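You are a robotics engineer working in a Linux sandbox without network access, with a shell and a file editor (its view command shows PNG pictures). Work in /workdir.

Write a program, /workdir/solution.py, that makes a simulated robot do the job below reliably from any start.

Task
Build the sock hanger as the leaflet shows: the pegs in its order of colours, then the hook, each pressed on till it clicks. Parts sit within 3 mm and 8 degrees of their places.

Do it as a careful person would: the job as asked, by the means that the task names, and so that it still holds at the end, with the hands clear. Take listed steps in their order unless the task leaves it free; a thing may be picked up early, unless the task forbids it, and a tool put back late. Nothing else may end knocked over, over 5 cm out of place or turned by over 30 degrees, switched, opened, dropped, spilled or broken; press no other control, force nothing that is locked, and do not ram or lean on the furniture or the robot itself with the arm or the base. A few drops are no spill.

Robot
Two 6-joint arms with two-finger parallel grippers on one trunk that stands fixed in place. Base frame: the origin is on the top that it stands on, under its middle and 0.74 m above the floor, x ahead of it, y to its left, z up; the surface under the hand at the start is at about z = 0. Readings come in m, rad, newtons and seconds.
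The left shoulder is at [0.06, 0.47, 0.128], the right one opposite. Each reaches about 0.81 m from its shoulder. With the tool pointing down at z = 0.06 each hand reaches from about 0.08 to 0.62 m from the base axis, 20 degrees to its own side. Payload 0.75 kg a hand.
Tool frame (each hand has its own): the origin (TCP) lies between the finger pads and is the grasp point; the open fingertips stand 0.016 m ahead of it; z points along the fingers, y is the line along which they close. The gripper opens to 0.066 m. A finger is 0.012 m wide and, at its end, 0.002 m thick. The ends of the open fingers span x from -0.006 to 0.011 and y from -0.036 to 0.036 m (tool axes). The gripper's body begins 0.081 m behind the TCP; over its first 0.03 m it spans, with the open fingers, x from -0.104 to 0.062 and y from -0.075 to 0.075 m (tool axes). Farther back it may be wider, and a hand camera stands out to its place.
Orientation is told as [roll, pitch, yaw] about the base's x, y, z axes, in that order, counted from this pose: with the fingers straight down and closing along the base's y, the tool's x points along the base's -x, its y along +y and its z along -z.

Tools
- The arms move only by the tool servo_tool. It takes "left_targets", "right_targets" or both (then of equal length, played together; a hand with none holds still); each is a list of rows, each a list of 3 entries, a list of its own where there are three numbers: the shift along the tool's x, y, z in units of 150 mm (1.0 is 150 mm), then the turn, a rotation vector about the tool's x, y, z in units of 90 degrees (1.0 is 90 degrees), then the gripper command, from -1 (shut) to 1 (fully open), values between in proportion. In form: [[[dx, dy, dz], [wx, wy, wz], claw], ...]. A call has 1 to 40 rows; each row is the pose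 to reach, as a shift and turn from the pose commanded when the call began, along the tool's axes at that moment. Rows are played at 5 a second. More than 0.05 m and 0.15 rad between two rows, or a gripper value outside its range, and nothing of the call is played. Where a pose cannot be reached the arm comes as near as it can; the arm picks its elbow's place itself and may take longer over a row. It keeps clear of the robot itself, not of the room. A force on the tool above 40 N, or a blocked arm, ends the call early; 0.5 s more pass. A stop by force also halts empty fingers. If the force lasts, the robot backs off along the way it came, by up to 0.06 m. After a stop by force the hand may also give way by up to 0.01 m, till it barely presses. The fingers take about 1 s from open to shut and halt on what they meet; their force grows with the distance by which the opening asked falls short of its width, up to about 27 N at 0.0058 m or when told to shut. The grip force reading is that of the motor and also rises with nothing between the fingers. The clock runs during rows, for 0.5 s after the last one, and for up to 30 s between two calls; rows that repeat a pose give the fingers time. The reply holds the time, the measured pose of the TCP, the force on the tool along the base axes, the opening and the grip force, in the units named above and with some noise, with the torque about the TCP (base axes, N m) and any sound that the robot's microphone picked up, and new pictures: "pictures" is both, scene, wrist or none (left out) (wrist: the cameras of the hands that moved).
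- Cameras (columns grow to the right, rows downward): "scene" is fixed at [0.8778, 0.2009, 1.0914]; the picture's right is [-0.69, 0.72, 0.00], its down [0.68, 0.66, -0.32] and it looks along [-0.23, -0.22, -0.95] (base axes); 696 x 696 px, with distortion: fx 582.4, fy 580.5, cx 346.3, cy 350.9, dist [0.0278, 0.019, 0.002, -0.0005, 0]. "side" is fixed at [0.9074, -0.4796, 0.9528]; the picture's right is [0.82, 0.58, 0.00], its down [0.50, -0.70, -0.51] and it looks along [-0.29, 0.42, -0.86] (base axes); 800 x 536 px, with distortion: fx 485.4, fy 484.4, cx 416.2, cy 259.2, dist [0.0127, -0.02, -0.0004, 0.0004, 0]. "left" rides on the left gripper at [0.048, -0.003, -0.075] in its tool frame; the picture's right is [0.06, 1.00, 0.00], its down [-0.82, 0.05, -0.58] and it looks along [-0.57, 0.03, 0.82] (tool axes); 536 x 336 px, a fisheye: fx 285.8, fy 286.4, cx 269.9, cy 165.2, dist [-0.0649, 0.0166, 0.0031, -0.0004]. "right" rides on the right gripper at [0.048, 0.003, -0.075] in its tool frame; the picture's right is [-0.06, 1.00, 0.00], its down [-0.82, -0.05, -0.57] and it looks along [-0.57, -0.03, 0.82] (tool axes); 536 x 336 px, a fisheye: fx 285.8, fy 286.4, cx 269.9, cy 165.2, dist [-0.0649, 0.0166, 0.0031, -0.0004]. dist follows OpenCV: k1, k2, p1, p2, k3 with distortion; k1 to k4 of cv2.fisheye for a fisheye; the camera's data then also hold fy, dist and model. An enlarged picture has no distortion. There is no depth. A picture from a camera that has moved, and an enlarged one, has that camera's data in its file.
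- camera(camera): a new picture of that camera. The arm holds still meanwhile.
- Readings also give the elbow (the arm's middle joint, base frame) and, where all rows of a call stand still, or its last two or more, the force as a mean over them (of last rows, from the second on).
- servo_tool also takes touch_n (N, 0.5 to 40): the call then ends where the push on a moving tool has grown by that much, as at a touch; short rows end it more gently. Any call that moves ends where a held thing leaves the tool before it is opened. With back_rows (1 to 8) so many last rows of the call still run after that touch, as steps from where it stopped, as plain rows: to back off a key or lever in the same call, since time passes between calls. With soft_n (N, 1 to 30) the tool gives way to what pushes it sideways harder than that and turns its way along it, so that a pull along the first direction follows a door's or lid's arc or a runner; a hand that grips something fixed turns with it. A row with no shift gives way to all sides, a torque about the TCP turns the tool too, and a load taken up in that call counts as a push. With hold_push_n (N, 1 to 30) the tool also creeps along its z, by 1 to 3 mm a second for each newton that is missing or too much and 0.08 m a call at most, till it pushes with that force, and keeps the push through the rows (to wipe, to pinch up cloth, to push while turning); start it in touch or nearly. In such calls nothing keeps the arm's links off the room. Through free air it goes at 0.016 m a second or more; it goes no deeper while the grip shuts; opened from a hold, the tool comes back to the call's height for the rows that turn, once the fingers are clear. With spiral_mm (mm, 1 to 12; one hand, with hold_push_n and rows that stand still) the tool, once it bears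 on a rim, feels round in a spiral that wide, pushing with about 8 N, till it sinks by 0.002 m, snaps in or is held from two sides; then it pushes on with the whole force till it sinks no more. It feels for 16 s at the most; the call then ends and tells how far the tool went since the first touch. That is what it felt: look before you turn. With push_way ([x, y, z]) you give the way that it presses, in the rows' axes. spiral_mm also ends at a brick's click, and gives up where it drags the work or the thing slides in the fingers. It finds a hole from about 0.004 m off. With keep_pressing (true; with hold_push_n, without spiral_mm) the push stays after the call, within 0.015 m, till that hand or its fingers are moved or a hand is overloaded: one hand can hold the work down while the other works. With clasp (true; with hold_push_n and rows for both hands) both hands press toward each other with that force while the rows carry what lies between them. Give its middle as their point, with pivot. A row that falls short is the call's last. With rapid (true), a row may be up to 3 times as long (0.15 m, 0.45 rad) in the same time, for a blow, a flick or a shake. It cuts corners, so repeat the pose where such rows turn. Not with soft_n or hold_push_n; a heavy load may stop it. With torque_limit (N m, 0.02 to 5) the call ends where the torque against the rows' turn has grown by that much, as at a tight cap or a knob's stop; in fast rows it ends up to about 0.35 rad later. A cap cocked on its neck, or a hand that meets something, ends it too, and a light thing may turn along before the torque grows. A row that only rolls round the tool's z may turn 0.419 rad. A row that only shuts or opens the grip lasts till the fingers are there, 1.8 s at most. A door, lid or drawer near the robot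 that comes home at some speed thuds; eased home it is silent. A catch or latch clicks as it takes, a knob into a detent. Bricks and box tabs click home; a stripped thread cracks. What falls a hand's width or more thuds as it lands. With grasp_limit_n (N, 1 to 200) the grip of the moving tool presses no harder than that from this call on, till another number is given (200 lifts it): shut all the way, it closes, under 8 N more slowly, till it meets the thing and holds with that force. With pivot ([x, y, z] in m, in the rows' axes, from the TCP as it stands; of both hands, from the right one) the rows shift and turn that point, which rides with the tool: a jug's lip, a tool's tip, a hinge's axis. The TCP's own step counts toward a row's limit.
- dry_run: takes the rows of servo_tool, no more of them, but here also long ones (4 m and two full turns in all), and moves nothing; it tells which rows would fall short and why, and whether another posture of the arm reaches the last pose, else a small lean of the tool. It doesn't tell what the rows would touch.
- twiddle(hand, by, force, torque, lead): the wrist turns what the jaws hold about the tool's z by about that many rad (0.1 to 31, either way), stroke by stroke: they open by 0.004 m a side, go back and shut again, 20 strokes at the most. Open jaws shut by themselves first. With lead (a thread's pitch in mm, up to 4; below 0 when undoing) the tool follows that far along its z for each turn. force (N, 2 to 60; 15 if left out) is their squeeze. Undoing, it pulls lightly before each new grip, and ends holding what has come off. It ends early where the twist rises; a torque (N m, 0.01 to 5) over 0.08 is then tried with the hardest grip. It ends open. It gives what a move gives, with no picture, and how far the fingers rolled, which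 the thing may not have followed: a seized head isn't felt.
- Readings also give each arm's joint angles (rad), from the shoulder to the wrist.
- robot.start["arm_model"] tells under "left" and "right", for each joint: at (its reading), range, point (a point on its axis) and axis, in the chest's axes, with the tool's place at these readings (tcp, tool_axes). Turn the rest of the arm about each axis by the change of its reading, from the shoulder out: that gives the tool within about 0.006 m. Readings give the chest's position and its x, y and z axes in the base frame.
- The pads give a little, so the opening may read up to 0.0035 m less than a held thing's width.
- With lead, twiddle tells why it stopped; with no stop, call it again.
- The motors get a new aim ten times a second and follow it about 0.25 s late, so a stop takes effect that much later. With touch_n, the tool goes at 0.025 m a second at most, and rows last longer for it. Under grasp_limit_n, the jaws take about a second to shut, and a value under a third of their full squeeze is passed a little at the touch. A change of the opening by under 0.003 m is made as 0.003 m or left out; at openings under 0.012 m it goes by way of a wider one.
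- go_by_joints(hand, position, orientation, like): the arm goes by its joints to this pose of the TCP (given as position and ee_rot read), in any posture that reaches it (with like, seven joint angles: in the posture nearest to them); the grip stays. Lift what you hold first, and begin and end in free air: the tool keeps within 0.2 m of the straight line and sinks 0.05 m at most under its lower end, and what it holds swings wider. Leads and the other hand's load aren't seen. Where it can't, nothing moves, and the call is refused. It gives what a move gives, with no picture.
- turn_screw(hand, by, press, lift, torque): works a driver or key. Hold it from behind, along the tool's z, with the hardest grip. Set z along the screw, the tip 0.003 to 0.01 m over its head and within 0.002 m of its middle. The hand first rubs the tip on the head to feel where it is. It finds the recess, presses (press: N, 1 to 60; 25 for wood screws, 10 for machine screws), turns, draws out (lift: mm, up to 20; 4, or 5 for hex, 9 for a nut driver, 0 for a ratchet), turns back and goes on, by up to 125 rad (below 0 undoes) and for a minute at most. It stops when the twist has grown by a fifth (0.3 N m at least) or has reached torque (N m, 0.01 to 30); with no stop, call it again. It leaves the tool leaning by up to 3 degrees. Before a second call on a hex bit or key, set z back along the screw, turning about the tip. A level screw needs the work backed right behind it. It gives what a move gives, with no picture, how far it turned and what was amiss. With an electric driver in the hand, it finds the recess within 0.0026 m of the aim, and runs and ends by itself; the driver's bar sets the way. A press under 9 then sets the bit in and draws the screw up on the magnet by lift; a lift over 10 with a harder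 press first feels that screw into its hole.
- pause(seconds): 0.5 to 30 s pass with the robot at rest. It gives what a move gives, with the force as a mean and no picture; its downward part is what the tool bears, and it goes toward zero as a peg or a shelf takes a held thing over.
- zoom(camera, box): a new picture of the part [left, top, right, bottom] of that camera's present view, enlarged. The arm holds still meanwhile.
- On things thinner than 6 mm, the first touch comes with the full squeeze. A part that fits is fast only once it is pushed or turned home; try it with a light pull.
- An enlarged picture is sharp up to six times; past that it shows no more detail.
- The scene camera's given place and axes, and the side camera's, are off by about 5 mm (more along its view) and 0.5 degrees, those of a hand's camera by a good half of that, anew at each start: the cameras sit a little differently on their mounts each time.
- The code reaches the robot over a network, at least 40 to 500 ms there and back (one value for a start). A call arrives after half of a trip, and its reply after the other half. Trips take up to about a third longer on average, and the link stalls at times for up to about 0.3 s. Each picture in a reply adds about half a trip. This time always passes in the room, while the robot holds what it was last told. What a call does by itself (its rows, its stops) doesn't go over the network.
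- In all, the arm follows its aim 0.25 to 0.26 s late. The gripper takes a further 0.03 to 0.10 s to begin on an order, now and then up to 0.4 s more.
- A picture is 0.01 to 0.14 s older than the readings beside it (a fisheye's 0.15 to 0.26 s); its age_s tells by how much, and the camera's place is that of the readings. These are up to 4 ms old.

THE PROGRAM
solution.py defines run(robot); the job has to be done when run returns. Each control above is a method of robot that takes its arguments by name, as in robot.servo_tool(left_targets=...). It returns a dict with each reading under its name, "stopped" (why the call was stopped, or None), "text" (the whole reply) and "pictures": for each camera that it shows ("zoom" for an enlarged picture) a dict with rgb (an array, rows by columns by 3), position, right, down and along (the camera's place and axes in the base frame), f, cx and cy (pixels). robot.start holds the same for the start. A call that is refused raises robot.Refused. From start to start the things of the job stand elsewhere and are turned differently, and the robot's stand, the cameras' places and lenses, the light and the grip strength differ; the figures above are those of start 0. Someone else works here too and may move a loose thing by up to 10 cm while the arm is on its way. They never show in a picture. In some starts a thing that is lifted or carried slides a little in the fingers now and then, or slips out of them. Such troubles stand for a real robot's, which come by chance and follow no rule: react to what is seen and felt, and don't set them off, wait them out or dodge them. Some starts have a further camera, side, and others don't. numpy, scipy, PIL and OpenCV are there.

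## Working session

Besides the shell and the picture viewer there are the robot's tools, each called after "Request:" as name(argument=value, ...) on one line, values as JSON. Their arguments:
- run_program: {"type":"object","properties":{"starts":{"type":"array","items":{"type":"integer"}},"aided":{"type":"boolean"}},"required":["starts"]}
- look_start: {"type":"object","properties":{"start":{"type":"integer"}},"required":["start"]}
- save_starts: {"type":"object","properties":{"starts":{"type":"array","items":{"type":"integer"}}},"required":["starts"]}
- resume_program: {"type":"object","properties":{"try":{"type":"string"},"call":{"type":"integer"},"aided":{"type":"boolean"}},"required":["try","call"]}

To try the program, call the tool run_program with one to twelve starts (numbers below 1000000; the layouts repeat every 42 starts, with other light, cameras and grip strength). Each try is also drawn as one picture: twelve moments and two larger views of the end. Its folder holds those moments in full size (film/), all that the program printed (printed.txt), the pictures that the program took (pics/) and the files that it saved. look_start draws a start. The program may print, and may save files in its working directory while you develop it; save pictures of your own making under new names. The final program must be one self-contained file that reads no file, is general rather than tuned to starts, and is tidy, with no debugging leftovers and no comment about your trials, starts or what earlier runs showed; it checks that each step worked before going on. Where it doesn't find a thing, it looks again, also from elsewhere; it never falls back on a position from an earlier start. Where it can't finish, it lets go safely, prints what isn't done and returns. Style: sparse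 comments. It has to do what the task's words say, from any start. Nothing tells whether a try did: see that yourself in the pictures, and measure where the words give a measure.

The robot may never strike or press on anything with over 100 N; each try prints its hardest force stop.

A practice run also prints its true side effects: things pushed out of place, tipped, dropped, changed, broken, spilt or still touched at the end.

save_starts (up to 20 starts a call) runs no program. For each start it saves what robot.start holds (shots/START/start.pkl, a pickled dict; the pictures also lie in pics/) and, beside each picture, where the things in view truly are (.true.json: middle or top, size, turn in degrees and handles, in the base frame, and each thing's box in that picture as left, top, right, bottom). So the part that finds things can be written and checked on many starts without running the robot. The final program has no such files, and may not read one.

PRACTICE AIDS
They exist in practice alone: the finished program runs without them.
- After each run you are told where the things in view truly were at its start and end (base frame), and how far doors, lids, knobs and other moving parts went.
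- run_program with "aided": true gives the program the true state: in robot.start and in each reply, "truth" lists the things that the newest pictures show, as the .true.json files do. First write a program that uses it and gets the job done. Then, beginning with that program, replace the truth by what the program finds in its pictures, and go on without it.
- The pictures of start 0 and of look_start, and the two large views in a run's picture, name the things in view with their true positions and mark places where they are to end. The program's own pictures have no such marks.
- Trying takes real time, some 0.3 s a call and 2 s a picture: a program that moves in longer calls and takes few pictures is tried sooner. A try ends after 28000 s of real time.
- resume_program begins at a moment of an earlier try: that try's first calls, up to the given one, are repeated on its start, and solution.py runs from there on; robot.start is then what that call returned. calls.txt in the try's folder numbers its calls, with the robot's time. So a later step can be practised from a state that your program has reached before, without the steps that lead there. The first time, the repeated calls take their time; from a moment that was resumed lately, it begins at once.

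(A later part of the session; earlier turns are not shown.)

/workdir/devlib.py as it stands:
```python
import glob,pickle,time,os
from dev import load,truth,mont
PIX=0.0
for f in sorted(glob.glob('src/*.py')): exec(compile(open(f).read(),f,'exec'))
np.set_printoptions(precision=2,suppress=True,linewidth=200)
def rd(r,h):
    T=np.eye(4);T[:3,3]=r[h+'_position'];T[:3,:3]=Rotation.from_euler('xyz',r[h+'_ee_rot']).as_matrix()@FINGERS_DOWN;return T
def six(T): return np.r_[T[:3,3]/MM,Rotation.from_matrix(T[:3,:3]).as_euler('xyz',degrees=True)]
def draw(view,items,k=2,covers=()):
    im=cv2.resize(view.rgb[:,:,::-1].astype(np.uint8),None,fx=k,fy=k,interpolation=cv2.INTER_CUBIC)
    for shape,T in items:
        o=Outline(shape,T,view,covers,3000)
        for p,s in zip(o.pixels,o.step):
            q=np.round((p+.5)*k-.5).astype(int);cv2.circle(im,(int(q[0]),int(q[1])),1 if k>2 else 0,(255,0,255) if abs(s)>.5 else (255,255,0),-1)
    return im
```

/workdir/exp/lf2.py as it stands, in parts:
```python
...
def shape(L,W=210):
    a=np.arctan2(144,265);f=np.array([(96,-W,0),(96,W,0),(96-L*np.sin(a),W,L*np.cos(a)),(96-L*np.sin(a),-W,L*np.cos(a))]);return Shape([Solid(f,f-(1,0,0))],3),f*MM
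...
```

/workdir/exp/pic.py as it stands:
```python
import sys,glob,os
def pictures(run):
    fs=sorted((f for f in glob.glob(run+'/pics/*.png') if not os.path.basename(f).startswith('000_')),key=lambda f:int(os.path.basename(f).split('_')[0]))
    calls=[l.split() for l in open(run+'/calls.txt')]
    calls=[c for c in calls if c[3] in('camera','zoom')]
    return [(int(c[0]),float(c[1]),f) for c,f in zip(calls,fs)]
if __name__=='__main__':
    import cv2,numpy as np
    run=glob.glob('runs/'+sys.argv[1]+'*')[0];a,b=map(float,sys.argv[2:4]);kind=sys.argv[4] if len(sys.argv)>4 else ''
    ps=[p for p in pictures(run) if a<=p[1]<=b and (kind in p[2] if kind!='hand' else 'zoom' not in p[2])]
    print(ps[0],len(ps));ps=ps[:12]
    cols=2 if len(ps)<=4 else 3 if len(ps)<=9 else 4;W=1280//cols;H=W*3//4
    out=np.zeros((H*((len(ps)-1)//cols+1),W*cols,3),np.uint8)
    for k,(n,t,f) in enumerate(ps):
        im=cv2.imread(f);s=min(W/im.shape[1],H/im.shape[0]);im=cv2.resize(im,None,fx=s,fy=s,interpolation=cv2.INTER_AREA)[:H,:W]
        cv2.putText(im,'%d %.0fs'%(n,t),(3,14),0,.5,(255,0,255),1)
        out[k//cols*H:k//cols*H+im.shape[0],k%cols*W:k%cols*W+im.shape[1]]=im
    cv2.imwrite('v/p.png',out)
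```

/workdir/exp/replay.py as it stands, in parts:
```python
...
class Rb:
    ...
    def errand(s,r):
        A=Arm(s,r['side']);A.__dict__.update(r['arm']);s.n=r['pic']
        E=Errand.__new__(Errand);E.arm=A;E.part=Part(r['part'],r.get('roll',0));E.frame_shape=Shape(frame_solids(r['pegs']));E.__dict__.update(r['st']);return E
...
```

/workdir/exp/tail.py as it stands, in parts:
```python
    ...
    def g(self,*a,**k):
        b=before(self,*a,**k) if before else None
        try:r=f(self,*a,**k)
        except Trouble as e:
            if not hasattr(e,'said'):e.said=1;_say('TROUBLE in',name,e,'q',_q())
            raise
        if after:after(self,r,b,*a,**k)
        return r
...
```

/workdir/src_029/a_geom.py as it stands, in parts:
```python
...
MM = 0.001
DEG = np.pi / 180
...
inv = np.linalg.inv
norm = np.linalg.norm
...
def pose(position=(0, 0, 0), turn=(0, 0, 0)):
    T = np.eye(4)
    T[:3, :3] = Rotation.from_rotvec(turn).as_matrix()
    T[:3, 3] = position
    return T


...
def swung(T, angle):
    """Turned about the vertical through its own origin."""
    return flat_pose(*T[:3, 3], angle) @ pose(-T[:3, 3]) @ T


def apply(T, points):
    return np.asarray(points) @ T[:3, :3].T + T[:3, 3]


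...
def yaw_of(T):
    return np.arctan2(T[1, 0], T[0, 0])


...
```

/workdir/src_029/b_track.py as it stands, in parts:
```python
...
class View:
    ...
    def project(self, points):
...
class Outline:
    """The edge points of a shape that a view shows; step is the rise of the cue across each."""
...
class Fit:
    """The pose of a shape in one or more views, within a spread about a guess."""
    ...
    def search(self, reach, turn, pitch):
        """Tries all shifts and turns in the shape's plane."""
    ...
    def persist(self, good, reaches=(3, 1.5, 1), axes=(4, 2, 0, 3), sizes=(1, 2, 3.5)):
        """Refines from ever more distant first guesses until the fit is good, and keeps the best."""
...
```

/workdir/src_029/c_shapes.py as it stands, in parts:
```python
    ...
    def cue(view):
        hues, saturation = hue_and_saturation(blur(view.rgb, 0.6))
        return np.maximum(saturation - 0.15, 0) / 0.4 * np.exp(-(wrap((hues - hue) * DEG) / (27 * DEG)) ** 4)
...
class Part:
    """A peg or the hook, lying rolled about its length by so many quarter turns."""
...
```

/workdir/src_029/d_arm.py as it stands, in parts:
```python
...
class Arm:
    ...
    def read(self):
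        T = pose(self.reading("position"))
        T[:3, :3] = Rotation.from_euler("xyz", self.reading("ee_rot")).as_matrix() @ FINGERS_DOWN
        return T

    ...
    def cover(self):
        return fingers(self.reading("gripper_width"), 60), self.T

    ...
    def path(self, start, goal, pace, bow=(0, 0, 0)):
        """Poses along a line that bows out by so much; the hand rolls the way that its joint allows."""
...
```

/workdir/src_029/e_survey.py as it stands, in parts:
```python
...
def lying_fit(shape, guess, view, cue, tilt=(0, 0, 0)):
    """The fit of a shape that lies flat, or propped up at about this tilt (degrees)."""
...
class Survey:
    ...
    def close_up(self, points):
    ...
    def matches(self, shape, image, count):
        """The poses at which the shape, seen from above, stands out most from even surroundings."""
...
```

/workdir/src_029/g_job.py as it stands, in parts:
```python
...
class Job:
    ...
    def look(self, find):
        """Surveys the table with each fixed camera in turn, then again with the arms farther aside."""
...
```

```bash
cd /workdir && cat src/a_geom.py
```

```text
"""Builds the sock hanger: the pegs in the leaflet's order of colours, then the hook."""
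import contextlib
import itertools
import operator

import cv2
import numpy as np
from scipy.optimize import linear_sum_assignment
from scipy.signal import find_peaks
from scipy.spatial import ConvexHull
from scipy.spatial.transform import Rotation

MM = 0.001
DEG = np.pi / 180
REACH = 0.6  # from shoulder to wrist
FINGERS_DOWN = np.diag([-1.0, 1.0, -1.0])
inv = np.linalg.inv
norm = np.linalg.norm
first = operator.itemgetter(0)


class Trouble(Exception):
    """A step did not work."""


class HemmedIn(Trouble):
    """Something beside a part kept the fingers from it."""


# ---------------------------------------------------------------- poses

def pose(position=(0, 0, 0), turn=(0, 0, 0)):
    T = np.eye(4)
    T[:3, :3] = Rotation.from_rotvec(turn).as_matrix()
    T[:3, 3] = position
    return T


def flat_pose(x, y, z, yaw):
    return pose((x, y, z), (0, 0, yaw))


def raised(T, height):
    return pose((0, 0, height)) @ T


def swung(T, angle):
    """Turned about the vertical through its own origin."""
    return flat_pose(*T[:3, 3], angle) @ pose(-T[:3, 3]) @ T


def apply(T, points):
    return np.asarray(points) @ T[:3, :3].T + T[:3, 3]


def turn_of(T):
    return Rotation.from_matrix(T[:3, :3]).as_rotvec()


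def yaw_of(T):
    return np.arctan2(T[1, 0], T[0, 0])


def apart(A, B):
    return norm(A[:2, 3] - B[:2, 3])


def wrap(angle):
    return (angle + np.pi) % (2 * np.pi) - np.pi


def between(A, B, share):
    T = A @ pose(turn=share * turn_of(inv(A) @ B))
    T[:3, 3] = A[:3, 3] + share * (B[:3, 3] - A[:3, 3])
    return T


def box_distance(points, low, high):
    outside = np.maximum(low - points, points - high)
    return (norm(np.maximum(outside, 0), axis=1) + np.minimum(outside.max(1), 0)).min()


class Chain:
    """Kinematics and bulk of one arm."""

    LINK = ((-0.024, -0.052, -0.024), (0.32, 0.052, 0.024))
    HAND = [((-0.104, -0.075, -0.12), (0.062, 0.075, -0.07)), ((-0.03, -0.04, -0.22), (0.03, 0.04, -0.03))]
    PALM = np.array([(x, y, -0.081) for x in (-0.104, 0.062) for y in (-0.075, 0.075)])

    def __init__(self, start, side):
        model = start["arm_model"][side]
        chest = np.eye(4)
        chest[:3, :3] = np.array(start["chest axes"]).T
        chest[:3, 3] = start["chest position"]
        self.used = [i for i, axis in enumerate(model["axis"]) if norm(axis) > 0.5]
        self.zero = np.array(model["at"])[self.used]
        self.limits = np.array(model["range"])[self.used] + (0.03, -0.03)
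        self.points = apply(chest, model["point"])[self.used]
        self.axes = np.array(model["axis"])[self.used] @ chest[:3, :3].T
        self.axes /= norm(self.axes, axis=1, keepdims=True)
        tool_turn = Rotation.from_matrix(np.array(model["tool_axes"]).T).as_rotvec()
        self.tool = chest @ pose(model["tcp"], tool_turn)
        self.shoulder = self.points[1]
        self.upper = norm(self.points[2] - self.points[1])
        self.fore = norm(self.points[4] - self.points[2])
        self.hand = norm(self.tool[:3, 3] - self.points[4])

    def forward(self, angles):
        """The tool's pose and its Jacobian."""
        T, points, axes = np.eye(4), [], []
        for point, axis, angle in zip(self.points, self.axes, angles - self.zero):
            points.append(apply(T, point))
            axes.append(T[:3, :3] @ axis)
            step = pose(turn=axis * angle)
            step[:3, 3] = point - step[:3, :3] @ point
            T = T @ step
        T = T @ self.tool
        return T, np.hstack([np.cross(axes, T[:3, 3] - points), axes]).T

    def solve(self, goal, angles):
        for _ in range(40):
            T, jacobian = self.forward(angles)
            error = np.r_[goal[:3, 3] - T[:3, 3], turn_of(goal @ inv(T))]
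            if norm(error) < 1e-6:
                break
            step = np.linalg.solve(jacobian.T @ jacobian + 1e-5 * np.eye(6), jacobian.T @ error)
            angles = angles + step / max(1, abs(step).max() / 0.2)
        return angles

    def span(self, tool):
        """From the shoulder to the wrist."""
        return tool[:3, 3] - self.hand * tool[:3, 2] - self.shoulder

    def headings(self, tool):
        """Which way the arm points, and how far the hand is rolled from that."""
        bearing = np.arctan2(*self.span(tool)[1::-1])
        return bearing, wrap(np.arctan2(-tool[0, 1] - tool[1, 0], tool[1, 1] - tool[0, 0]) - bearing)

    def margin(self, tool, obstacle):
        """How far the arm stays from the obstacle's points, from the table and from its own limits."""
        span = self.span(tool)
        length, height = norm(span), apply(tool, self.PALM)[:, 2].min()
        spare = min(2 * (REACH - length), length - 0.2, 0.1 * (2.85 - abs(self.headings(tool)[1])),
                    10 * (height - 0.022))
        if spare < 0:
            return spare
        side = np.array([-span[1], span[0], 0]) / norm(span[:2])
        along = (length ** 2 + self.upper ** 2 - self.fore ** 2) / (2 * length)
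        elbow = (along * span + np.sqrt(self.upper ** 2 - along ** 2) * np.cross(span, side)) / length
        bend = np.arccos(tool[:3, 2] @ (span - elbow) / self.fore)
        spare = min(spare, 0.1 * (bend - 0.2), 0.2 * (2.12 - bend))
        for link, taper in ((-elbow, 0), (span - elbow, 0.11)):
            axis = link / norm(link)
            points = (obstacle - self.shoulder - elbow) @ np.array([axis, side, np.cross(axis, side)]).T
            points[:, 1] = abs(points[:, 1]) + taper * points[:, 0].clip(0, 0.2)
            spare = min(spare, box_distance(points, *self.LINK))
        points = apply(inv(tool), obstacle)
        return min(spare, *(box_distance(points, *box) for box in self.HAND))
```

```bash
cd /workdir && cat src/e_survey.py
```

```text
# ---------------------------------------------------------------- the table, seen by a fixed camera

CELL = 2 * MM
GRID = np.stack(np.meshgrid(np.arange(0.1, 0.8, CELL), np.arange(-0.66, 0.66, CELL), 10 * MM), -1)[:, :, 0]
TILTS = [(0, -10, 0), (0, 10, 0), (-33, 10, 0), (33, 10, 0)]


def cells(points):
    return (points[..., :2] - GRID[0, 0, :2]) / CELL


def stamp(size, outlines):
    mask = np.zeros(size, np.uint8)
    for outline in outlines:
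        cv2.fillConvexPoly(mask, cv2.convexHull(np.int32(outline * 16)), 1, shift=4)
    return mask


def grown(mask, radius):
    return cv2.dilate(mask, cv2.getStructuringElement(cv2.MORPH_ELLIPSE, (2 * radius + 1,) * 2))


def lying_fit(shape, guess, view, cue, tilt=(0, 0, 0)):
    """The fit of a shape that lies flat, or propped up at about this tilt (degrees)."""
    middle, give = pose(shape.middle), 4 if any(tilt) else 0.1
    tilted = middle @ pose(turn=np.multiply(tilt, DEG)) @ inv(middle)
    tilted = raised(tilted, max(0, -apply(tilted, shape.corners)[:, 2].min()))
    fit = Fit(shape, guess @ tilted, [view], cue, (8, 8, 0.1, give, give, 8), pivot=middle)
    return fit.search(8 * MM, 8 * DEG, MM).persist(0.62, (2, 1), axes=(1, 5, 0), sizes=(1,))


def attitude(part, guess, view):
    """The roll and fit of a part that lies flat or, where that fits clearly better, propped up."""
    middle = pose(part.shape.middle)
    reverse = swung(guess @ middle, np.pi) @ inv(middle)
    ways = [(0, guess)] if part.is_hook else list(itertools.product((0, 1, -1), (guess, reverse)))

    def best(tilts):
        fits = [(roll, lying_fit(Part(part.label, roll).shape, T, view, part.cue, tilt))
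                for roll, T in ways for tilt in tilts if not (roll and tilt[0])]
        return max(fits, key=lambda pair: pair[1].quality * (0.7 if pair[0] else 1))

    flat = best([(0, 0, 0)])
    propped = flat if flat[1].quality > 0.72 else best(TILTS)
    return propped if propped[1].quality > flat[1].quality + 0.06 else flat


def shows_spring(view, peg):
    """The spring's ring stands out over the jaws on a peg's top face only."""
    ring, jaws = (apply(peg, np.array([[(x + k, y, 12.2) for k in (-1, 0, 1) for y in (-3, -2.3, 2.3, 3)]]) * MM)
                  for x in (29, 38))
    ring, jaws = (hue_and_saturation(sample(view.rgb, view.project(points)))[1] for points in (ring, jaws))
    return np.percentile(ring, 25) < 0.85 * jaws.mean()


def name_colours(hues, labels):
    """A different label for each hue."""
    gaps = wrap(np.subtract.outer(hues, [HUES[label] for label in labels]) * DEG)
    return [labels[k] for k in linear_sum_assignment(gaps ** 2)[1]]


class Survey:
    def __init__(self, robot, camera):
        self.robot, self.camera, self.too_high = robot, camera, 0.0
        self.view = self.close_up(np.array([(x, y, z) for x, z in ((0, 0.3), (0.75, 0)) for y in (-0.6, 0.6)]))
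        self.leaflet = self.find_leaflet()
        self.too_high = self.leaflet[2, 3]
        self.leaflet, self.view.T = raised(self.leaflet, -self.too_high), raised(self.view.T, -self.too_high)
        self.pixels = self.view.project(GRID)
        self.bare = self.ground(norm(GRID - (0.48, 0, 0), axis=2) < 0.2)
        face = leaflet_face(np.linspace(-1, 1, 22), np.linspace(0, 1, 16))
        self.obstacle = apply(self.leaflet, face.reshape(-1, 3))
        printed = grown(stamp(self.view.rgb.shape[:2], [self.view.project(self.obstacle)]), 2)
        self.table = stamp(self.bare.shape, [cv2.findNonZero(self.bare)]) > sample(printed, self.pixels)

    def close_up(self, points):
        whole = View(self.robot.start["pictures"][self.camera])
        pixels = whole.project(points)
        middle = np.clip((pixels.min(0) + pixels.max(0)) / 2, 0, whole.size)
        half = np.maximum(np.ptp(pixels, axis=0) / 2 + 14, 48)
        box = np.clip([middle - half, middle + half], 0, whole.size).astype(int)
        view = View(self.robot.zoom(camera=self.camera, box=box.ravel().tolist())["pictures"]["zoom"])
        view.T = raised(view.T, -self.too_high)
        return view

    def ground(self, within):
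        """The stretch of surface that looks like most of what lies within the mask."""
        red, green, blue = cv2.split(np.log(blur(sample(self.view.rgb, self.pixels), 1) + 8))
        tint = np.dstack([(green - (red + blue) / 2) / 0.05, (red - blue) / 0.16, green / 0.9])
        shown = self.view.shows(self.pixels)
        usual = np.median(tint[shown & within], 0)
        alike = np.uint8(shown & (norm(tint - usual, axis=2) < 1.1))
        labels = cv2.connectedComponents(cv2.medianBlur(alike, 5))[1]
        return np.uint8(labels == 1 + np.bincount(labels[within], minlength=2)[1:].argmax())

    def room(self, thing, on_table=True, moved_to=None):
        """How far each cell of the table, or of what the thing lies on, is from any other thing."""
        own = grown(stamp(self.bare.shape, [cells(thing)]), 4)
        free = own | (self.bare if on_table else self.ground(grown(own, 2) > own))
        if moved_to is not None:
            free &= 1 - grown(stamp(free.shape, [cells(moved_to)]), 1)
        return cv2.distanceTransform(cv2.medianBlur(free, 7), cv2.DIST_L2, 5) * CELL

    def matches(self, shape, image, count):
        """The poses at which the shape, seen from above, stands out most from even surroundings."""
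        plan = sample(image, self.pixels)
        plan[~self.table] = np.median(plan[self.table])
        corners = [solid.corners - shape.middle for solid in shape.solids]
        radius = int(norm(np.vstack(corners)[:, :2], axis=1).max() / CELL) + 6
        yaws = np.linspace(-np.pi, np.pi, int(1.3 * radius), endpoint=False)
        scores = []
        for yaw in yaws:
            outlines = [apply(flat_pose(0, 0, 0, yaw), points)[:, :2] / CELL + radius for points in corners]
            inside = stamp((2 * radius + 1,) * 2, outlines)
            around = grown(inside, 4) - grown(inside, 1)
            own, beside, squares = (cv2.filter2D(values, -1, np.float32(mask / mask.sum()))
                                    for values, mask in ((plan, inside), (plan, around), (plan ** 2, around)))
            scores.append((own - beside) / np.sqrt(squares - beside ** 2 + 0.01))
        best, found = np.max(scores, 0) * self.table, []
        for _ in range(count):
            cell = np.unravel_index(best.argmax(), best.shape)
            middle = flat_pose(*GRID[cell][:2], 0, yaws[np.argmax([score[cell] for score in scores])])
            found.append(middle @ pose(-shape.middle))
            best *= 1 - grown(stamp(best.shape, [cells(apply(middle, 1.4 * np.vstack(corners)))]), 1)
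        return found

    def confirm(self, name, shape, cue, guesses):
        """The shape's pose at the first guess where it fits a close-up."""
        for guess in guesses:
            fit = lying_fit(shape, guess, self.close_up(apply(guess, shape.corners)), cue)
            if fit.quality > 0.38:
                return fit.T
        raise Trouble(f"the {self.camera} camera does not show the {name}")

    def find_leaflet(self):
        shape, spread = leaflet_shape(), (99, 99, 8, 0.3, 0.3, 30)
        rough = Fit(shape, pose((0.2, 0, 0)), [self.view], whiteness, spread).search(0.18, 30 * DEG, 15 * MM)
        page = self.close_up(apply(rough.refine((25, 15)).T, shape.corners))
        fit = Fit(shape, rough.T, [page], whiteness, spread).refine((12, 6, 3))
        if fit.quality < 0.3:
            raise Trouble(f"the {self.camera} camera does not show the leaflet")
        return fit.T

    def read_order(self):
        """The pegs' colours from left to right in the leaflet's view from above."""
        panel = apply(self.leaflet, leaflet_face(np.linspace(0.24, 0.99, 320), np.linspace(0.02, 0.25, 140)))
        page = self.close_up(panel.reshape(-1, 3))
        rgb = sample(page.rgb, page.project(panel))
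        rgb *= 220 / np.percentile(rgb, 70, (0, 1))
        vivid = np.maximum(hue_and_saturation(rgb)[1] - 0.2, 0)
        profile = blur(vivid, 3).sum(0)
        columns = find_peaks(profile, distance=20, prominence=0.1 * profile.max())[0][-len(HUES):]
        if len(columns) < len(HUES):
            raise Trouble(f"the {self.camera} camera does not show the order of colours")
        colours = blur(rgb * vivid[..., None], 3).sum(0)[columns] / profile[columns, None]
        return name_colours(hue_and_saturation([colours])[0][0], list(HUES))

    def find_frame(self, shape):
        guesses = self.matches(Shape(frame_solids()), whiteness(self.view), 3)
        return self.confirm("frame", shape, whiteness, guesses)

    def find_pegs(self, label, known, quality):
        """(hue, roll, pose) for each peg of about this colour that fits so well and is not at a known pose."""
        part = Part(label)
        jaws = np.array([[(x, y, 11) for x in range(22, 33) for y in (-5, 5)]]) * MM
        middle = pose(part.shape.middle)
        for guess in self.matches(part.shape, part.cue(self.view), 4):
            if any(apart(guess @ middle, T @ middle) < 12 * MM for T in known):
                continue
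            view = self.close_up(apply(guess, part.shape.corners))
            roll, fit = attitude(part, guess, view)
            colour = np.median(sample(view.rgb, view.project(apply(fit.T, jaws))), 1, keepdims=True)
            hue, saturation = np.ravel(hue_and_saturation(colour))
            if fit.quality > quality and saturation > 0.12 and abs(wrap((hue - HUES[label]) * DEG)) < 33 * DEG:
                yield hue, roll or (0 if shows_spring(view, fit.T) else 2), fit.T

    def find_hook(self, hook):
        for guess in self.matches(hook.shape, hook.cue(self.view), 6):
            fit = attitude(hook, guess, self.close_up(apply(guess, hook.shape.corners)))[1]
            if fit.quality > 0.38:
                return fit.T
        raise Trouble(f"the {self.camera} camera does not show the hook")

    def find_part(self, part, mounted):
        """The part as it lies, and its pose. A peg that could pass for another colour is held against that one."""
        if part.is_hook:
            return part, self.find_hook(part)
        loose = [label for label in HUES if label not in mounted]
        for quality in (0.56, 0.38):
            sought, known, hues, rolls = [part.label], list(mounted.values()), [], []
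            for label in sought:
                for hue, roll, T in self.find_pegs(label, known, quality):
                    hues, rolls = hues + [hue], rolls + [(roll, T)]
                    known.append(T)
                    labels = name_colours(hues, loose)
                    if part.label in labels:
                        roll, T = rolls[labels.index(part.label)]
                        return Part(part.label, roll), T
                    sought += set(labels) - set(sought)
        raise Trouble(f"the {self.camera} camera does not show the {part.name}")

    def check_seat(self, part, seat):
        off = inv(seat) @ self.confirm(f"{part.name} on its stud", part.shape, part.cue, [seat])
        if norm(off[:2, 3]) > 3 * MM or abs(yaw_of(off)) > 8 * DEG:
            raise Trouble(f"the {part.name} is out of place")
```

```bash
cd /workdir && cat src/b_track.py src/c_shapes.py; cat exp/att2.py exp/crops.py
```

```text
# ---------------------------------------------------------------- fitting shapes to pictures

class Solid:
    """A convex body between two outlines; level is how strongly it shows in its cue map."""

    def __init__(self, low, high, level=1.0, weight=1.0):
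        low, high = np.array(low, float) * MM, np.array(high, float) * MM
        self.corners = np.vstack([low, high])
        self.planes = np.unique(np.round(ConvexHull(self.corners).equations, 7), axis=0)
        self.edges = [*zip(low, np.roll(low, 1, 0)), *zip(high, np.roll(high, 1, 0)), *zip(low, high)]
        self.level, self.weight = level, weight

    def moved(self, T):
        return Solid(*np.split(apply(T, self.corners) / MM, 2), self.level, self.weight)


class Shape:
    """Several solids, with sample points along their edges. A glossy shape's edges may show either way."""

    def __init__(self, solids, spacing=1.0, glossy=False):
        self.solids, self.glossy = solids, glossy
        self.planes = np.zeros((len(solids), max(len(s.planes) for s in solids), 4), np.float32)
        self.planes[..., 3] = -1
        points, ways, weights = [], [], []
        for planes, solid in zip(self.planes, solids):
            planes[:len(solid.planes)] = solid.planes
            for a, b in solid.edges if solid.weight else []:
                count = int(norm(b - a) / (spacing * MM) * solid.weight)
                for share in (np.arange(count) + 1) / (count + 1):
                    points.append(a + share * (b - a))
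                    ways.append((b - a) / norm(b - a))
                    weights.append(solid.weight)
        self.points, self.ways, self.weights = np.array(points), np.array(ways), np.array(weights)
        self.levels = np.array([s.level for s in solids] + [0.0])
        self.corners = np.vstack([s.corners for s in solids])
        self.middle = (self.corners.min(0) + self.corners.max(0)) * (0.5, 0.5, 0)

    def cast(self, T, origin, rays):
        """For each ray the distance, the solid (-1: none) and the normal of the face that it hits."""
        planes = self.planes
        start = planes[..., :3] @ apply(inv(T), origin).astype(np.float32) + planes[..., 3]
        slope = planes[..., :3] @ (rays @ T[:3, :3]).T.astype(np.float32)
        slope[abs(slope) < 1e-9] = 1e-9
        cross = -start[..., None] / slope
        entries = np.where(slope < 0, cross, -np.inf)
        entry = entries.max(1)
        entry[(entry > np.where(slope > 0, cross, np.inf).min(1)) | (entry < 0)] = np.inf
        solid, each = entry.argmin(0), np.arange(len(rays))
        distance = entry[solid, each]
        normal = planes[solid, entries[solid, :, each].argmax(1), :3]
        missed = np.isinf(distance)
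        return distance, np.where(missed, -1, solid), normal * ~missed[:, None]


class View:
    """A picture with its camera."""

    def __init__(self, picture, T=None):
        self.rgb = picture["rgb"].astype(np.float32)
        self.size = np.array(self.rgb.shape[1::-1])
        self.focal = np.array([picture["f"], picture.get("fy", picture["f"])])
        self.centre = np.array([picture["cx"], picture["cy"]]) - 0.5
        self.fisheye = np.r_[picture["dist"][::-1], 1] if picture.get("model") == "fisheye" else None
        if T is None:
            axes = np.array([picture["right"], picture["down"], picture["along"]]).T
            T = pose(picture["position"], Rotation.from_matrix(axes).as_rotvec())
        self.T = T

    def project(self, points):
        x, y, z = np.moveaxis((points - self.T[:3, 3]) @ self.T[:3, :3], -1, 0)
        if self.fisheye is None:
            scale = 1 / np.maximum(z, 1e-4)
        else:
            r = np.hypot(x, y) + 1e-12
            angle = np.minimum(np.arctan2(r, z), 1.5)
            scale = angle * np.polyval(self.fisheye, angle ** 2) / r
        return np.stack([x * scale, y * scale], -1) * self.focal + self.centre

    def shows(self, pixels, margin=2):
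        inside = ((pixels > margin) & (pixels < self.size - 1 - margin)).all(-1)
        if self.fisheye is not None:
            inside &= norm((pixels - self.centre) / self.focal, axis=-1) < 0.95
        return inside


def sample(image, pixels):
    pixels = pixels.astype(np.float32)
    return cv2.remap(image, pixels[..., 0], pixels[..., 1], cv2.INTER_LINEAR, borderMode=cv2.BORDER_REPLICATE)


def blur(image, sigma):
    return cv2.GaussianBlur(image, (0, 0), sigma)


class Outline:
    """The edge points of a shape that a view shows; step is the rise of the cue across each."""

    def __init__(self, shape, T, view, covers=(), most=1200):
        origin = view.T[:3, 3]
        points = apply(T, shape.points)
        index = np.flatnonzero(view.shows(view.project(points)))
        self.stride = len(index) // (2 * most) + 1
        index = index[::self.stride]
        points = points[index]
        distance = norm(points - origin, axis=1)
        rays = (points - origin) / distance[:, None]
        across = np.cross(rays, shape.ways[index] @ T[:3, :3].T)
        keep = norm(across, axis=1) > 0.25
        across /= norm(across, axis=1, keepdims=True) + 1e-9
        (d0, s0, n0), (d1, s1, n1) = (shape.cast(T, origin, rays + across * (side / distance[:, None]))
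                                      for side in (-0.05 * MM, 0.05 * MM))
        d0, d1 = np.minimum(d0, 9), np.minimum(d1, 9)
        keep &= abs(np.minimum(d0, d1) - distance) < 0.6 * MM
        keep &= ((n0 * n1).sum(1) < 0.6) | (abs(d0 - d1) > 2 * MM)
        for (cover, place), side in itertools.product(covers, (-0.6 * MM, 0.6 * MM)):
            wide = rays + across * (side / distance[:, None])
            keep &= cover.cast(place, origin, wide)[0] > distance - 0.5 * MM
        self.view, self.index = view, index[keep]
        self.points, self.weights = shape.points[self.index], shape.weights[self.index]
        self.pixels = view.project(points[keep])
        normals = view.project((points + across * 0.1 * MM)[keep]) - self.pixels
        self.scale = norm(normals, axis=1) / (0.1 * MM)
        self.normals = normals / norm(normals, axis=1, keepdims=True)
        self.step = (shape.levels[s1] - shape.levels[s0])[keep]

    def offsets(self, T):
        return ((self.view.project(apply(T, self.points)) - self.pixels) * self.normals).sum(1)

    def find_edges(self, image, reach):
        """Notes the three clearest edges within reach (pixels) of each point, in a cue map or a picture."""
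        signed = image.ndim == 2
        pitch = max(0.5, reach / 12)
        steps = np.arange(-reach - 2 * pitch, reach + 2.01 * pitch, pitch)
        line = self.pixels[:, None] + steps[None, :, None] * self.normals[:, None]
        along = self.normals[:, None, ::-1] * (1, -1) * max(1.0, pitch)
        profile = sum(sample(image, line + k * along) for k in (-1, 0, 1)) / 3
        slope = profile[:, 2:] - profile[:, :-2]
        slope = slope * np.where(abs(self.step) > 0.5, self.step, 0)[:, None] if signed else norm(slope, axis=2)
        before, here, after = slope[:, :-2], slope[:, 1:-1], slope[:, 2:]
        peaks = np.where((here > before) & (here >= after), here, 0).clip(0)
        places = steps[2:-2] + pitch * (after - before) / np.maximum(4 * here - 2 * before - 2 * after, 1e-6)
        best = np.argsort(-peaks, 1)[:, :3]
        peaks = np.take_along_axis(peaks, best, 1)
        self.found = np.take_along_axis(places, best, 1).clip(-2 * reach, 2 * reach)
        clear = 0.06 if signed else 5.0
        self.clarity = peaks ** 2 / (peaks ** 2 + clear ** 2) * np.sqrt(peaks / (peaks[:, :1] + 1e-9))

    def match(self, T, width):
        """Each point's distance from its likeliest edge, and how well that fits."""
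        gaps = self.found - self.offsets(T)[:, None]
        fits = self.clarity / (1 + (gaps / width) ** 2) ** 2
        best = fits.argmax(1)[:, None]
        return np.take_along_axis(gaps, best, 1)[:, 0], np.take_along_axis(fits, best, 1)[:, 0]


class Fit:
    """The pose of a shape in one or more views, within a spread about a guess."""

    def __init__(self, shape, guess, views, cue, spread, covers=(), pivot=np.eye(4)):
        self.shape, self.views, self.covers = shape, views, covers
        self.cues = [cue(view) for view in views]
        self.base, self.back = guess @ pivot, inv(pivot)
        self.spread = np.array(spread) * np.repeat([MM, DEG], 3)
        self.x = np.zeros(6)
        self.quality = self.evidence = 0.0

    def at(self, x):
        return self.base @ pose(x[:3], x[3:]) @ self.back

    @property
    def T(self):
        return self.at(self.x)

    def outlines(self, most):
        pairs = [(Outline(self.shape, self.T, view, self.covers, most), cue)
                 for view, cue in zip(self.views, self.cues)]
        return [pair for pair in pairs if len(pair[0].points) > 12]

    def search(self, reach, turn, pitch):
        """Tries all shifts and turns in the shape's plane."""
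        shifts = np.arange(-reach, reach + pitch / 2, pitch)
        shifts = np.array([(x, y, 0) for x in shifts for y in shifts])
        best = (0, self.x)
        for outline, cue in self.outlines(300)[:1]:
            cue = blur(cue, max(0.6, 0.35 * pitch * np.median(outline.scale)))
            used = (abs(outline.step) > 0.5) | self.shape.glossy
            across = (outline.normals * np.copysign(0.7 * pitch * outline.scale, outline.step)[:, None])[used]
            for angle in np.linspace(-turn, turn, 2 * int(turn / (2.5 * DEG)) + 1) if used.any() else []:
                x = self.x + [0, 0, 0, 0, 0, angle]
                points = apply(self.at(x), outline.points[used])
                pixels = outline.view.project(points + (shifts @ self.base[:3, :3].T)[:, None])
                rise = sample(cue, pixels + across) - sample(cue, pixels - across)
                rise = abs(rise) if self.shape.glossy else rise
                score = (np.tanh(4 * rise) * outline.view.shows(pixels)).mean(1)
                if score.max() > best[0]:
                    best = (score.max(), x + np.r_[shifts[score.argmax()], 0, 0, 0])
        self.x = best[1]
        return self

    def refine(self, reaches=(4, 2, 1)):
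        """Closes in on the cue's edges within these reaches (mm), then on all edges of the picture."""
        for reach in [*reaches, 0, 0]:
            pairs = self.outlines(400 if reach else 1000)
            for outline, cue in pairs:
                outline.reach = max(2.0, (reach or 0.45) * MM * np.median(outline.scale))
                image = cue if reach and not self.shape.glossy else outline.view.rgb
                outline.find_edges(blur(image, max(0.7, outline.reach / 10)), outline.reach)
            self.last = [outline for outline, _ in pairs]
            for share in (0.9, 0.6, 0.45, 0.35):
                self.adjust(share)
        fits = [o.match(self.T, 0.6 * o.reach)[1][abs(o.step) > 0.5] for o in self.last]
        self.quality = sum(f.sum() for f in fits) / (sum(map(len, fits)) + 10)
        self.evidence = sum(o.stride * (f - 0.35).sum() for o, f in zip(self.last, fits))
        return self

    def persist(self, good, reaches=(3, 1.5, 1), axes=(4, 2, 0, 3), sizes=(1, 2, 3.5)):
        """Refines from ever more distant first guesses until the fit is good, and keeps the best."""
        steps = np.diag([3 * MM, 2 * MM, 4 * MM, 7 * DEG, 8 * DEG, 3 * DEG])[list(axes)]
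        best = (-1, 0, self.x)
        for self.x in [self.x, *(self.x + k * step for n in sizes for step in steps for k in (n, -n))]:
            self.refine(reaches)
            best = max(best, (self.quality, self.evidence, self.x), key=first)
            if self.quality > good:
                break
        self.quality, self.evidence, self.x = best
        return self

    def adjust(self, share):
        normal, pull = np.diag(self.spread ** -2.0), -self.x / self.spread ** 2
        T = self.T
        nudged = [self.at(self.x + 1e-5 * way) for way in np.eye(6)]
        for outline in self.last:
            width = share * outline.reach
            gaps, fits = outline.match(T, width)
            jacobian = (np.array([outline.offsets(N) for N in nudged]) - outline.offsets(T)) / 1e-5
            weighted = jacobian * fits * outline.weights / (2 * width) ** 2
            normal, pull = normal + weighted @ jacobian.T, pull + weighted @ gaps
        self.x = self.x + np.linalg.solve(normal, pull)


# ---------------------------------------------------------------- the things (mm)
# A part's origin is under the middle of its socket, the frame's under its middle stud.
# Their x points the way that the mounted pegs hang.

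HUES = {"red": 1, "orange": 30, "yellow": 54, "green": 132, "teal": 180, "blue": 221, "purple": 269}
PLATE, STUD_TOP = 4.1, 16.5
STUD_HEIGHT = (STUD_TOP - PLATE) * MM
STUDS = [(0, 50 * k) for k in range(-3, 4)] + [(-62, 0)]
SEATS = [pose(np.array([x, y, PLATE]) * MM) for x, y in STUDS]
PAD = np.array([3.3, 0, 12]) * MM


def rectangle(x0, x1, y0, y1):
    return np.array([(x0, y0), (x1, y0), (x1, y1), (x0, y1)])


def layer(outline, z):
    return [(x, y, z) for x, y in outline]


def prism(outline, low, high, **kind):
    return Solid(layer(outline, low), layer(outline, high), **kind)


def socket_walls(length, width, hole_length, hole_width):
    a, b, c, d = length / 2, width / 2, hole_length / 2, hole_width / 2
    return [rectangle(-a, -c, -b, b), rectangle(c, a, -b, b), rectangle(-c, c, -b, -d), rectangle(-c, c, d, b)]


def peg_solids(x=0, y=0, z=0, level=1.0, weight=1.0):
    jaw = np.array([(10.4, 4.6), (10.4, 8.35), (34, 8.35), (52, 7.15), (64, 3.5), (64, 0), (34, 0)])
    head = [prism(wall + (x, y), z, z + 13, level=level, weight=weight)
            for wall in socket_walls(20.9, 16.9, 12.7, 8.7)]
    return head + [prism(jaw * (1, side) + (x, y), z + 0.2, z + 11.7, level=level, weight=0.6 * weight)
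                   for side in (-1, 1)]


def hook_solids():
    solids = [prism(wall, 0, 13) for wall in socket_walls(22.9, 22.9, 12.7, 12.7)]
    bend = [(-50.2 + 24 * np.cos(a), 24 * np.sin(a)) for a in np.linspace(50, 290, 11) * DEG]
    spine = np.array([(-11.4, 0), (-20.3, 0), *bend])
    ways = np.diff(spine, axis=0)
    ways /= norm(ways, axis=1, keepdims=True)
    mitres = np.vstack([ways[:1], ways]) + np.vstack([ways, ways[-1:]])
    mitres = 2 * mitres[:, ::-1] * (1, -1) / (mitres ** 2).sum(1, keepdims=True)
    rings = [[(*(point + 4.3 * np.cos(a) * mitre), 4.6 + 4.3 * np.sin(a)) for a in np.arange(22.5, 360, 45) * DEG]
             for point, mitre in zip(spine, mitres)]
    return solids + [Solid(a, b, weight=0.5) for a, b in zip(rings, rings[1:])]


def frame_solids(pegs=0):
    """The frame with its first so many pegs on."""
    strut = np.array([(-67.5, 17), (-57.7, 17), (-23, 132), (-23, 164)])
    bars = [(rectangle(-17, 12.6, -167.7, 167.7), PLATE), (rectangle(-23.75, -16.15, -167.7, 167.7), 10.5),
            (rectangle(-79.6, -20, -17.7, 17.7), PLATE), (strut, 8.8), (strut * (1, -1), 8.8)]
    solids = [prism(outline, 0.5, top, weight=0.4) for outline, top in bars]
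    for k, (x, y) in enumerate(STUDS):
        if k < pegs:
            solids += peg_solids(x, y, PLATE, level=0.2, weight=0.5)
            continue
        half = 3.9 if k < len(HUES) else 5.9
        foot, top = (rectangle(c - 5.9, 5.9 - c, c - half, half - c) + (x, y) for c in (0, 1.15))
        solids += [prism(foot, PLATE, 15, level=0.2), Solid(layer(foot, 15), layer(top, STUD_TOP), level=0.2)]
    return solids


def leaflet_face(across, up):
    """Points of the printed side; across runs from -1 to 1 as it is read, up from 0 to 1."""
    across, up = np.meshgrid(across, up)
    return np.stack([96.5 - 150 * up, 210 * across, 4 + 260 * up], -1) * MM


def leaflet_shape():
    face = leaflet_face([-1, 1], [0, 1]).reshape(4, 3)[[0, 1, 3, 2]] / MM
    return Shape([Solid(face, face - (1, 0, 0))], 4)


def fingers(opening, length=30):
    tip = np.array(layer(rectangle(-1.9, 8.5, 0.4, 1.4), 16))
    taper = (np.array(layer(rectangle(-10.4, 14.7, 2.3, 13.8), -14)) - tip) / 30
    solids = [Solid(*[(end + (0, opening / MM / 2, 0)) * (1, side, 1) for end in (tip, tip + length * taper)])
              for side in (-1, 1)]
    for solid in solids:
        del solid.edges[4:8]
    return Shape(solids, 0.5)


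def whiteness(view):
    grey = view.rgb.min(2)
    return 1.5 * grey / np.percentile(grey, 98)


def darkness(view):
    return -np.log(view.rgb.max(2) + 15)


def hue_and_saturation(rgb):
    return cv2.split(cv2.cvtColor(np.float32(rgb) + 10, cv2.COLOR_RGB2HSV))[:2]


def colour_cue(hue):
    def cue(view):
        hues, saturation = hue_and_saturation(blur(view.rgb, 0.6))
        return np.maximum(saturation - 0.15, 0) / 0.4 * np.exp(-(wrap((hues - hue) * DEG) / (27 * DEG)) ** 4)
    return cue


class Part:
    """A peg or the hook, lying rolled about its length by so many quarter turns."""

    def __init__(self, label, roll=0):
        self.label, self.is_hook, self.roll = label, label == "hook", roll
        self.name = label if self.is_hook else f"{label} peg"
        width, height = (22.8, 13) if self.is_hook else (13, 16.8) if roll % 2 else (16.8, 13)
        self.rolled = pose((0, 0, height / 2 * MM), (roll * 90 * DEG, 0, 0)) @ pose((0, 0, -6.5 * MM))
        solids = hook_solids() if self.is_hook else peg_solids()
        self.shape = Shape([solid.moved(self.rolled) for solid in solids], 0.5, glossy=self.is_hook)
        self.cue = darkness if self.is_hook else colour_cue(HUES[label])
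        self.width, self.tip_height = width * MM, (4.5 if self.is_hook else 5 if roll % 2 else 3.2) * MM

    def grip(self, lean, facing=0):
        """The tool's pose in the part's axes, with the fingers leaning away from the hand's camera."""
        height = self.tip_height + (4 * np.cos(lean) + 5.5 * abs(np.sin(lean))) * MM
        return flat_pose(0, 0, height, facing) @ pose(turn=(0, np.pi - lean, 0)) @ pose(-PAD)
import sys,re,time;sys.path.insert(0,'exp')
from replay import *
for spec in sys.argv[1:]:
    s,k,j,label=spec.split(':');R=Rb(s);L=open(R.run+'/log.txt').read().split('\n')
    a=[a.split() for a,b in zip(L,L[1:]) if a.startswith('survey') and ('   part' in b or 'find_part' in b)][int(k)]
    n=int(a[3]);R.n=n-3;S=Survey(R,a[1]);part=Part(label);gs=S.matches(part.shape,part.cue(S.view),4)
    R.n=n+int(j);v=S.close_up(apply(gs[0],part.shape.corners));g=min(gs,key=lambda g:norm(v.project(apply(g,part.shape.middle))-v.size/2))
    t=time.time();r,f=attitude(part,g,v)
    print(spec,a[1],'roll',r,'q%.2f'%f.quality,np.round(f.T[:3,3]*1e3),'yaw %.0f slope %.0f/%.0f'%(yaw_of(f.T)/DEG,-np.arcsin(f.T[2,0])/DEG,np.arcsin(f.T[2,1])/DEG),'spring',shows_spring(v,f.T),'t%.1f'%(time.time()-t))
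import sys,re;sys.path.insert(0,'exp')
from replay import *
ims=[]
for spec in sys.argv[1:]:
    s,ks=spec.split(':');R=Rb(s);L=open(R.run+'/log.txt').read().split('\n')
    ns=[int(a.split()[3]) for a,b in zip(L,L[1:]) if a.startswith('survey') and ('   part' in b or 'find_part' in b)]
    for k in ks.split(','):
        im=cv2.resize(cv2.imread(R.P[ns[int(k.rstrip('h'))]+2*k.count('h')][2]),(256,256));cv2.putText(im,'%s %s'%(s[9:],k),(3,16),0,.6,(255,0,255),2);ims.append(im)
ims+=[ims[0]*0]*(-len(ims)%5)
cv2.imwrite('v/a.png',np.vstack([np.hstack(ims[k:k+5]) for k in range(0,len(ims),5)]))
```

```bash
cd /workdir; cat exp/replay.py | cut -c1-220; grep -c ROLL runs/0{15,16,20,21,22,23,26,27,28,29}_*/log.txt | grep -v ':0'; grep -h "ROLL" runs/029_start197/log.txt | cut -c1-120
```

```text
from devlib import *
from pic import pictures
class Rb:
    class Refused(Exception):pass
    def __init__(s,run):
        s.run=glob.glob('runs/'+run)[0];s.S,s.start=pickle.load(open(s.run+'/sights.pkl','rb'));s.P=pictures(s.run);s.n=0
    def pic(s):s.n+=1;return load(s.P[s.n-1][2])
    def camera(s,camera):return {'pictures':{camera:s.pic()}}
    def zoom(s,camera,box):return {'pictures':{'zoom':s.pic()}}
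    def errand(s,r):
        A=Arm(s,r['side']);A.__dict__.update(r['arm']);s.n=r['pic']
        E=Errand.__new__(Errand);E.arm=A;E.part=Part(r['part'],r.get('roll',0));E.frame_shape=Shape(frame_solids(r['pegs']));E.__dict__.update(r['st']);return E
    def at(s,t):return min(s.S,key=lambda r:abs(r['t']-t))
runs/015_start0/log.txt:6
runs/015_start34/log.txt:6
runs/015_start60/log.txt:12
runs/015_start87/log.txt:6
runs/016_start10/log.txt:1
runs/016_start13/log.txt:1
runs/016_start2/log.txt:3
runs/016_start34/log.txt:6
runs/016_start48/log.txt:6
runs/016_start60/log.txt:4
runs/020_start130/log.txt:7
runs/022_start158/log.txt:9
runs/026_start193/log.txt:2
runs/027_start150/log.txt:12
runs/027_start187/log.txt:3
runs/027_start191/log.txt:6
runs/027_start193/log.txt:2
runs/028_start150/log.txt:5
runs/028_start187/log.txt:4
runs/028_start193/log.txt:11
runs/029_start183/log.txt:7
runs/029_start191/log.txt:12
runs/029_start193/log.txt:4
runs/029_start197/log.txt:19
runs/029_start199/log.txt:2
   part orange peg (512 -98 159) SLOPE-10/6 ROLL1 30x7 30x7 53x7 57x7 43x7 70 32x7 46x7 34x7 26x7 41x7 37x7 30x7 32x7 79
   part orange peg (550 -160 -63)  ROLL-1 34x7 28x7 63 46x7 83 43x7
   part yellow peg (474 -48 -15)  ROLL-1 47x7 46x7 62 60x7 45x7 82
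   part yellow peg (474 -49 -15)  ROLL-1 47x7 43x7 62 58x7 46x7 83
   part yellow peg (503 -60 -9)  ROLL-1 43x7 44x7 75 62 48x7 86
   part green peg (507 1 -19)  ROLL-1 39x7 40x7 67 63 38x7 81
   part teal peg (518 49 -15)  ROLL-1 38x7 39x7 66 44x7 77 51x7
   part teal peg (522 42 -12)  ROLL-1 43x7 39x7 42x7 66 52x7 77
   part teal peg (545 32 -11) SLOPE10/-0 ROLL-1 37x7 47x7 61x7 45x7 71 60x7 39x7 41x7 42x7 23x7 49x7 43x7 23x7 31x7 68 6
   part teal peg (390 156 1)  ROLL-1 29x7 32x7 51x7 40x7 63 42x7 31x7 28x7 44x7 21x7 29x7 32x7 27x7 31x7 53x7 46x7 41x7 
   part teal peg (390 154 1)  ROLL-1 28x7 27x7 51x7 40x7 64 41x7 29x7 26x7 44x7 21x7 28x7 32x7 25x7 31x7 49x7 46x7 42x7 
   part blue peg (505 68 -14)  ROLL1 45x7 42x7 46x7 74 62 55x7
   part purple peg (538 112 -25)  ROLL1 47x7 42x7 46x7 76 66 59x7
   part purple peg (538 111 -25)  ROLL1 42x7 47x7 77 45x7 60x7 69
   part purple peg (609 82 156)  ROLL-1 44x7 50x7 74 58x7 53x7 80
   part purple peg (608 82 156)  ROLL-1 44x7 51x7 74 58x7 53x7 80
   part purple peg (608 82 156)  ROLL-1 43x7 51x7 74 58x7 53x7 80
   part purple peg (608 82 156)  ROLL-1 44x7 51x7 75 58x7 53x7 80
   part purple peg (634 81 158)  ROLL-1 46x7 46x7 74 65 46x7 81
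```

```bash
cd /workdir && cat > exp/rev.py <<'E'
import sys;sys.path.insert(0,'exp')
from replay import *
for run in sys.argv[1:]:
    R=Rb(run)
    for r in R.S:
        if r['fn']=='sight_loose' and r['k'].get('afresh') and r.get('roll',0):
            E=R.errand(r);arm,part=E.arm,E.part;views=arm.look();out=[]
            middle=pose(part.shape.middle)
            for T in (E.place,swung(E.place@middle,np.pi)@inv(middle)):
              for roll in (part.roll,-part.roll):
                fit=Fit(Part(part.label,roll).shape,T,views,part.cue,(12,12,8,4,4,4),[arm.cover()]).search(30*MM,10*DEG,2.5*MM).persist(.62,sizes=(1,))
                out.append('%.0f/%d'%(100*fit.quality,fit.evidence))
            print(run,'t%.0f'%r['t'],part.name,part.roll,'yaw %.0f'%(yaw_of(E.place)/DEG),' '.join(out),flush=True)
E
(./py exp/rev.py 029_start197 029_start183 > v/r1.txt 2>&1 & ./py exp/rev.py 029_start191 029_start193 029_start199 026_start193 > v/r2.txt 2>&1; wait); cat v/r1.txt v/r2.txt
```

```text
029_start197 t245 orange peg 1 yaw 159 40/29 64/127 69/206 73/123
029_start197 t311 orange peg -1 yaw -63 76/212 61/125 57/131 58/140
029_start197 t532 yellow peg -1 yaw -15 68/199 57/138 37/13 40/25
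029_start197 t562 yellow peg -1 yaw -15 65/183 60/157 35/1 36/8
029_start197 t594 yellow peg -1 yaw -9 80/300 71/240 69/147 66/187
029_start197 t876 green peg -1 yaw -19 83/199 63/117 58/86 78/125
029_start197 t1075 teal peg -1 yaw -15 83/199 64/122 63/82 82/170
029_start197 t1116 teal peg -1 yaw -12 85/173 75/138 59/89 49/62
029_start197 t1154 teal peg -1 yaw -11 63/163 56/120 65/85 80/122
029_start197 t1212 teal peg -1 yaw 1 82/196 67/136 68/81 68/81
029_start197 t1270 teal peg -1 yaw 1 84/248 71/180 60/93 68/117
029_start197 t1550 blue peg 1 yaw -14 73/212 62/153 54/69 66/105
029_start197 t1742 purple peg 1 yaw -25 77/157 64/110 63/97 77/140
029_start197 t1772 purple peg 1 yaw -25 80/169 67/122 53/77 70/114
029_start197 t1806 purple peg -1 yaw 156 72/190 68/168 55/88 70/156
029_start197 t1841 purple peg -1 yaw 156 80/114 67/86 54/43 75/94
029_start197 t1892 purple peg -1 yaw 156 79/109 64/76 53/41 77/93
029_start197 t1940 purple peg -1 yaw 156 81/119 63/84 54/44 74/98
029_start197 t1978 purple peg -1 yaw 158 64/159 67/96 63/156 81/251
029_start183 t66 red peg 2 yaw 14 69/246 69/246 36/8 36/8
029_start183 t324 orange peg 1 yaw 151 66/179 68/157 72/114 83/148
029_start183 t383 orange peg 1 yaw 151 76/167 65/79 62/73 63/73
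029_start183 t420 orange peg -1 yaw -32 72/197 64/154 62/87 79/179
029_start183 t467 orange peg -1 yaw -1 72/242 64/193 70/122 75/171
029_start183 t912 green peg 1 yaw -20 70/217 65/167 63/81 78/120
029_start183 t968 green peg 1 yaw 80 70/181 66/143 57/131 64/166
029_start191 t85 red peg -1 yaw -38 73/186 62/130 64/90 73/161
029_start191 t147 red peg -1 yaw 80 72/134 62/146 57/141 62/161
029_start191 t187 red peg -1 yaw 80 76/276 68/222 55/85 72/154
029_start191 t1426 blue peg 1 yaw 7 62/158 60/108 52/74 67/112
029_start191 t1495 blue peg 1 yaw -0 80/174 63/122 62/124 74/123
029_start191 t1538 blue peg 2 yaw 20 72/226 72/226 38/22 38/22
029_start191 t1814 purple peg 2 yaw -15 64/224 64/224 46/62 46/62
029_start191 t1891 purple peg 2 yaw -15 74/299 74/299 39/32 39/32
029_start191 t1942 purple peg 2 yaw -16 64/222 64/222 45/41 45/41
029_start191 t1999 purple peg 2 yaw -15 74/309 74/309 38/22 38/22
029_start191 t2044 purple peg 2 yaw -14 73/306 73/306 46/61 46/61
029_start191 t2112 purple peg 2 yaw -13 69/264 69/264 46/45 46/45
029_start193 t67 red peg 2 yaw 17 79/260 79/260 37/13 37/13
029_start193 t423 yellow peg -1 yaw 23 77/119 57/60 64/72 61/131
029_start193 t475 yellow peg -1 yaw 0 76/219 62/144 57/135 74/197
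029_start193 t1110 blue peg -1 yaw 1 83/129 63/80 63/71 54/89
029_start199 t747 teal peg -1 yaw -1 88/127 65/67 74/77 83/96
029_start199 t1203 purple peg 2 yaw -1 72/270 72/270 38/22 38/22
026_start193 t263 yellow peg -1 yaw -16 79/161 68/195 66/103 64/97
026_start193 t308 yellow peg -1 yaw -0 77/276 69/228 67/124 77/150
```

```bash
cd /workdir && grep -n "^def " devlib.py; cat > exp/rev2.py <<'E'
import sys,re,time;sys.path.insert(0,'exp')
from replay import *
rows=[]
for spec in sys.argv[1:]:
    s,k,label=spec.split(':');R=Rb(s);L=open(R.run+'/log.txt').read().split('\n')
    a=[a.split() for a,b in zip(L,L[1:]) if a.startswith('survey') and ('   part' in b or 'find_part' in b)][int(k)]
    n=int(a[3]);R.n=n-3;S=Survey(R,a[1]);part=Part(label);gs=S.matches(part.shape,part.cue(S.view),4)
    R.n=n;v=S.close_up(apply(gs[0],part.shape.corners));g=min(gs,key=lambda g:norm(v.project(apply(g,part.shape.middle))-v.size/2))
    middle=pose(part.shape.middle);rev=swung(g@middle,np.pi)@inv(middle)
    ims=[v.rgb[...,::-1].astype(np.uint8).copy()]
    fits=sorted([(lying_fit(Part(label,roll).shape,T,v,part.cue),roll) for roll in(1,-1) for T in(g,rev)],key=lambda p:-p[0].quality)[:2]
    for f,roll in fits:
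        im=ims[0].copy();o=Outline(f.shape,f.T,v)
        for p,st in zip(o.pixels,o.step):cv2.circle(im,tuple(np.int32(p*16)),8,(0,255,255) if abs(st)>.5 else (0,0,255),-1,cv2.LINE_AA,4)
        cv2.putText(im,'%d %.0f q%.2f'%(roll,yaw_of(f.T)/DEG,f.quality),(230,170),0,.7,(255,0,255),2);ims.append(im)
    h,w=ims[0].shape[:2];rows.append(np.hstack([cv2.resize(i[h//2-200:h//2+200,w//2-130:w//2+130],None,fx=2,fy=2) for i in ims]))
cv2.imwrite('v/a.png',np.vstack(rows))
E
./py exp/rev2.py 029_start197:-1:purple
```

```text
6:def rd(r,h):
8:def six(T): return np.r_[T[:3,3]/MM,Rotation.from_matrix(T[:3,:3]).as_euler('xyz',degrees=True)]
9:def draw(view,items,k=2,covers=()):
```

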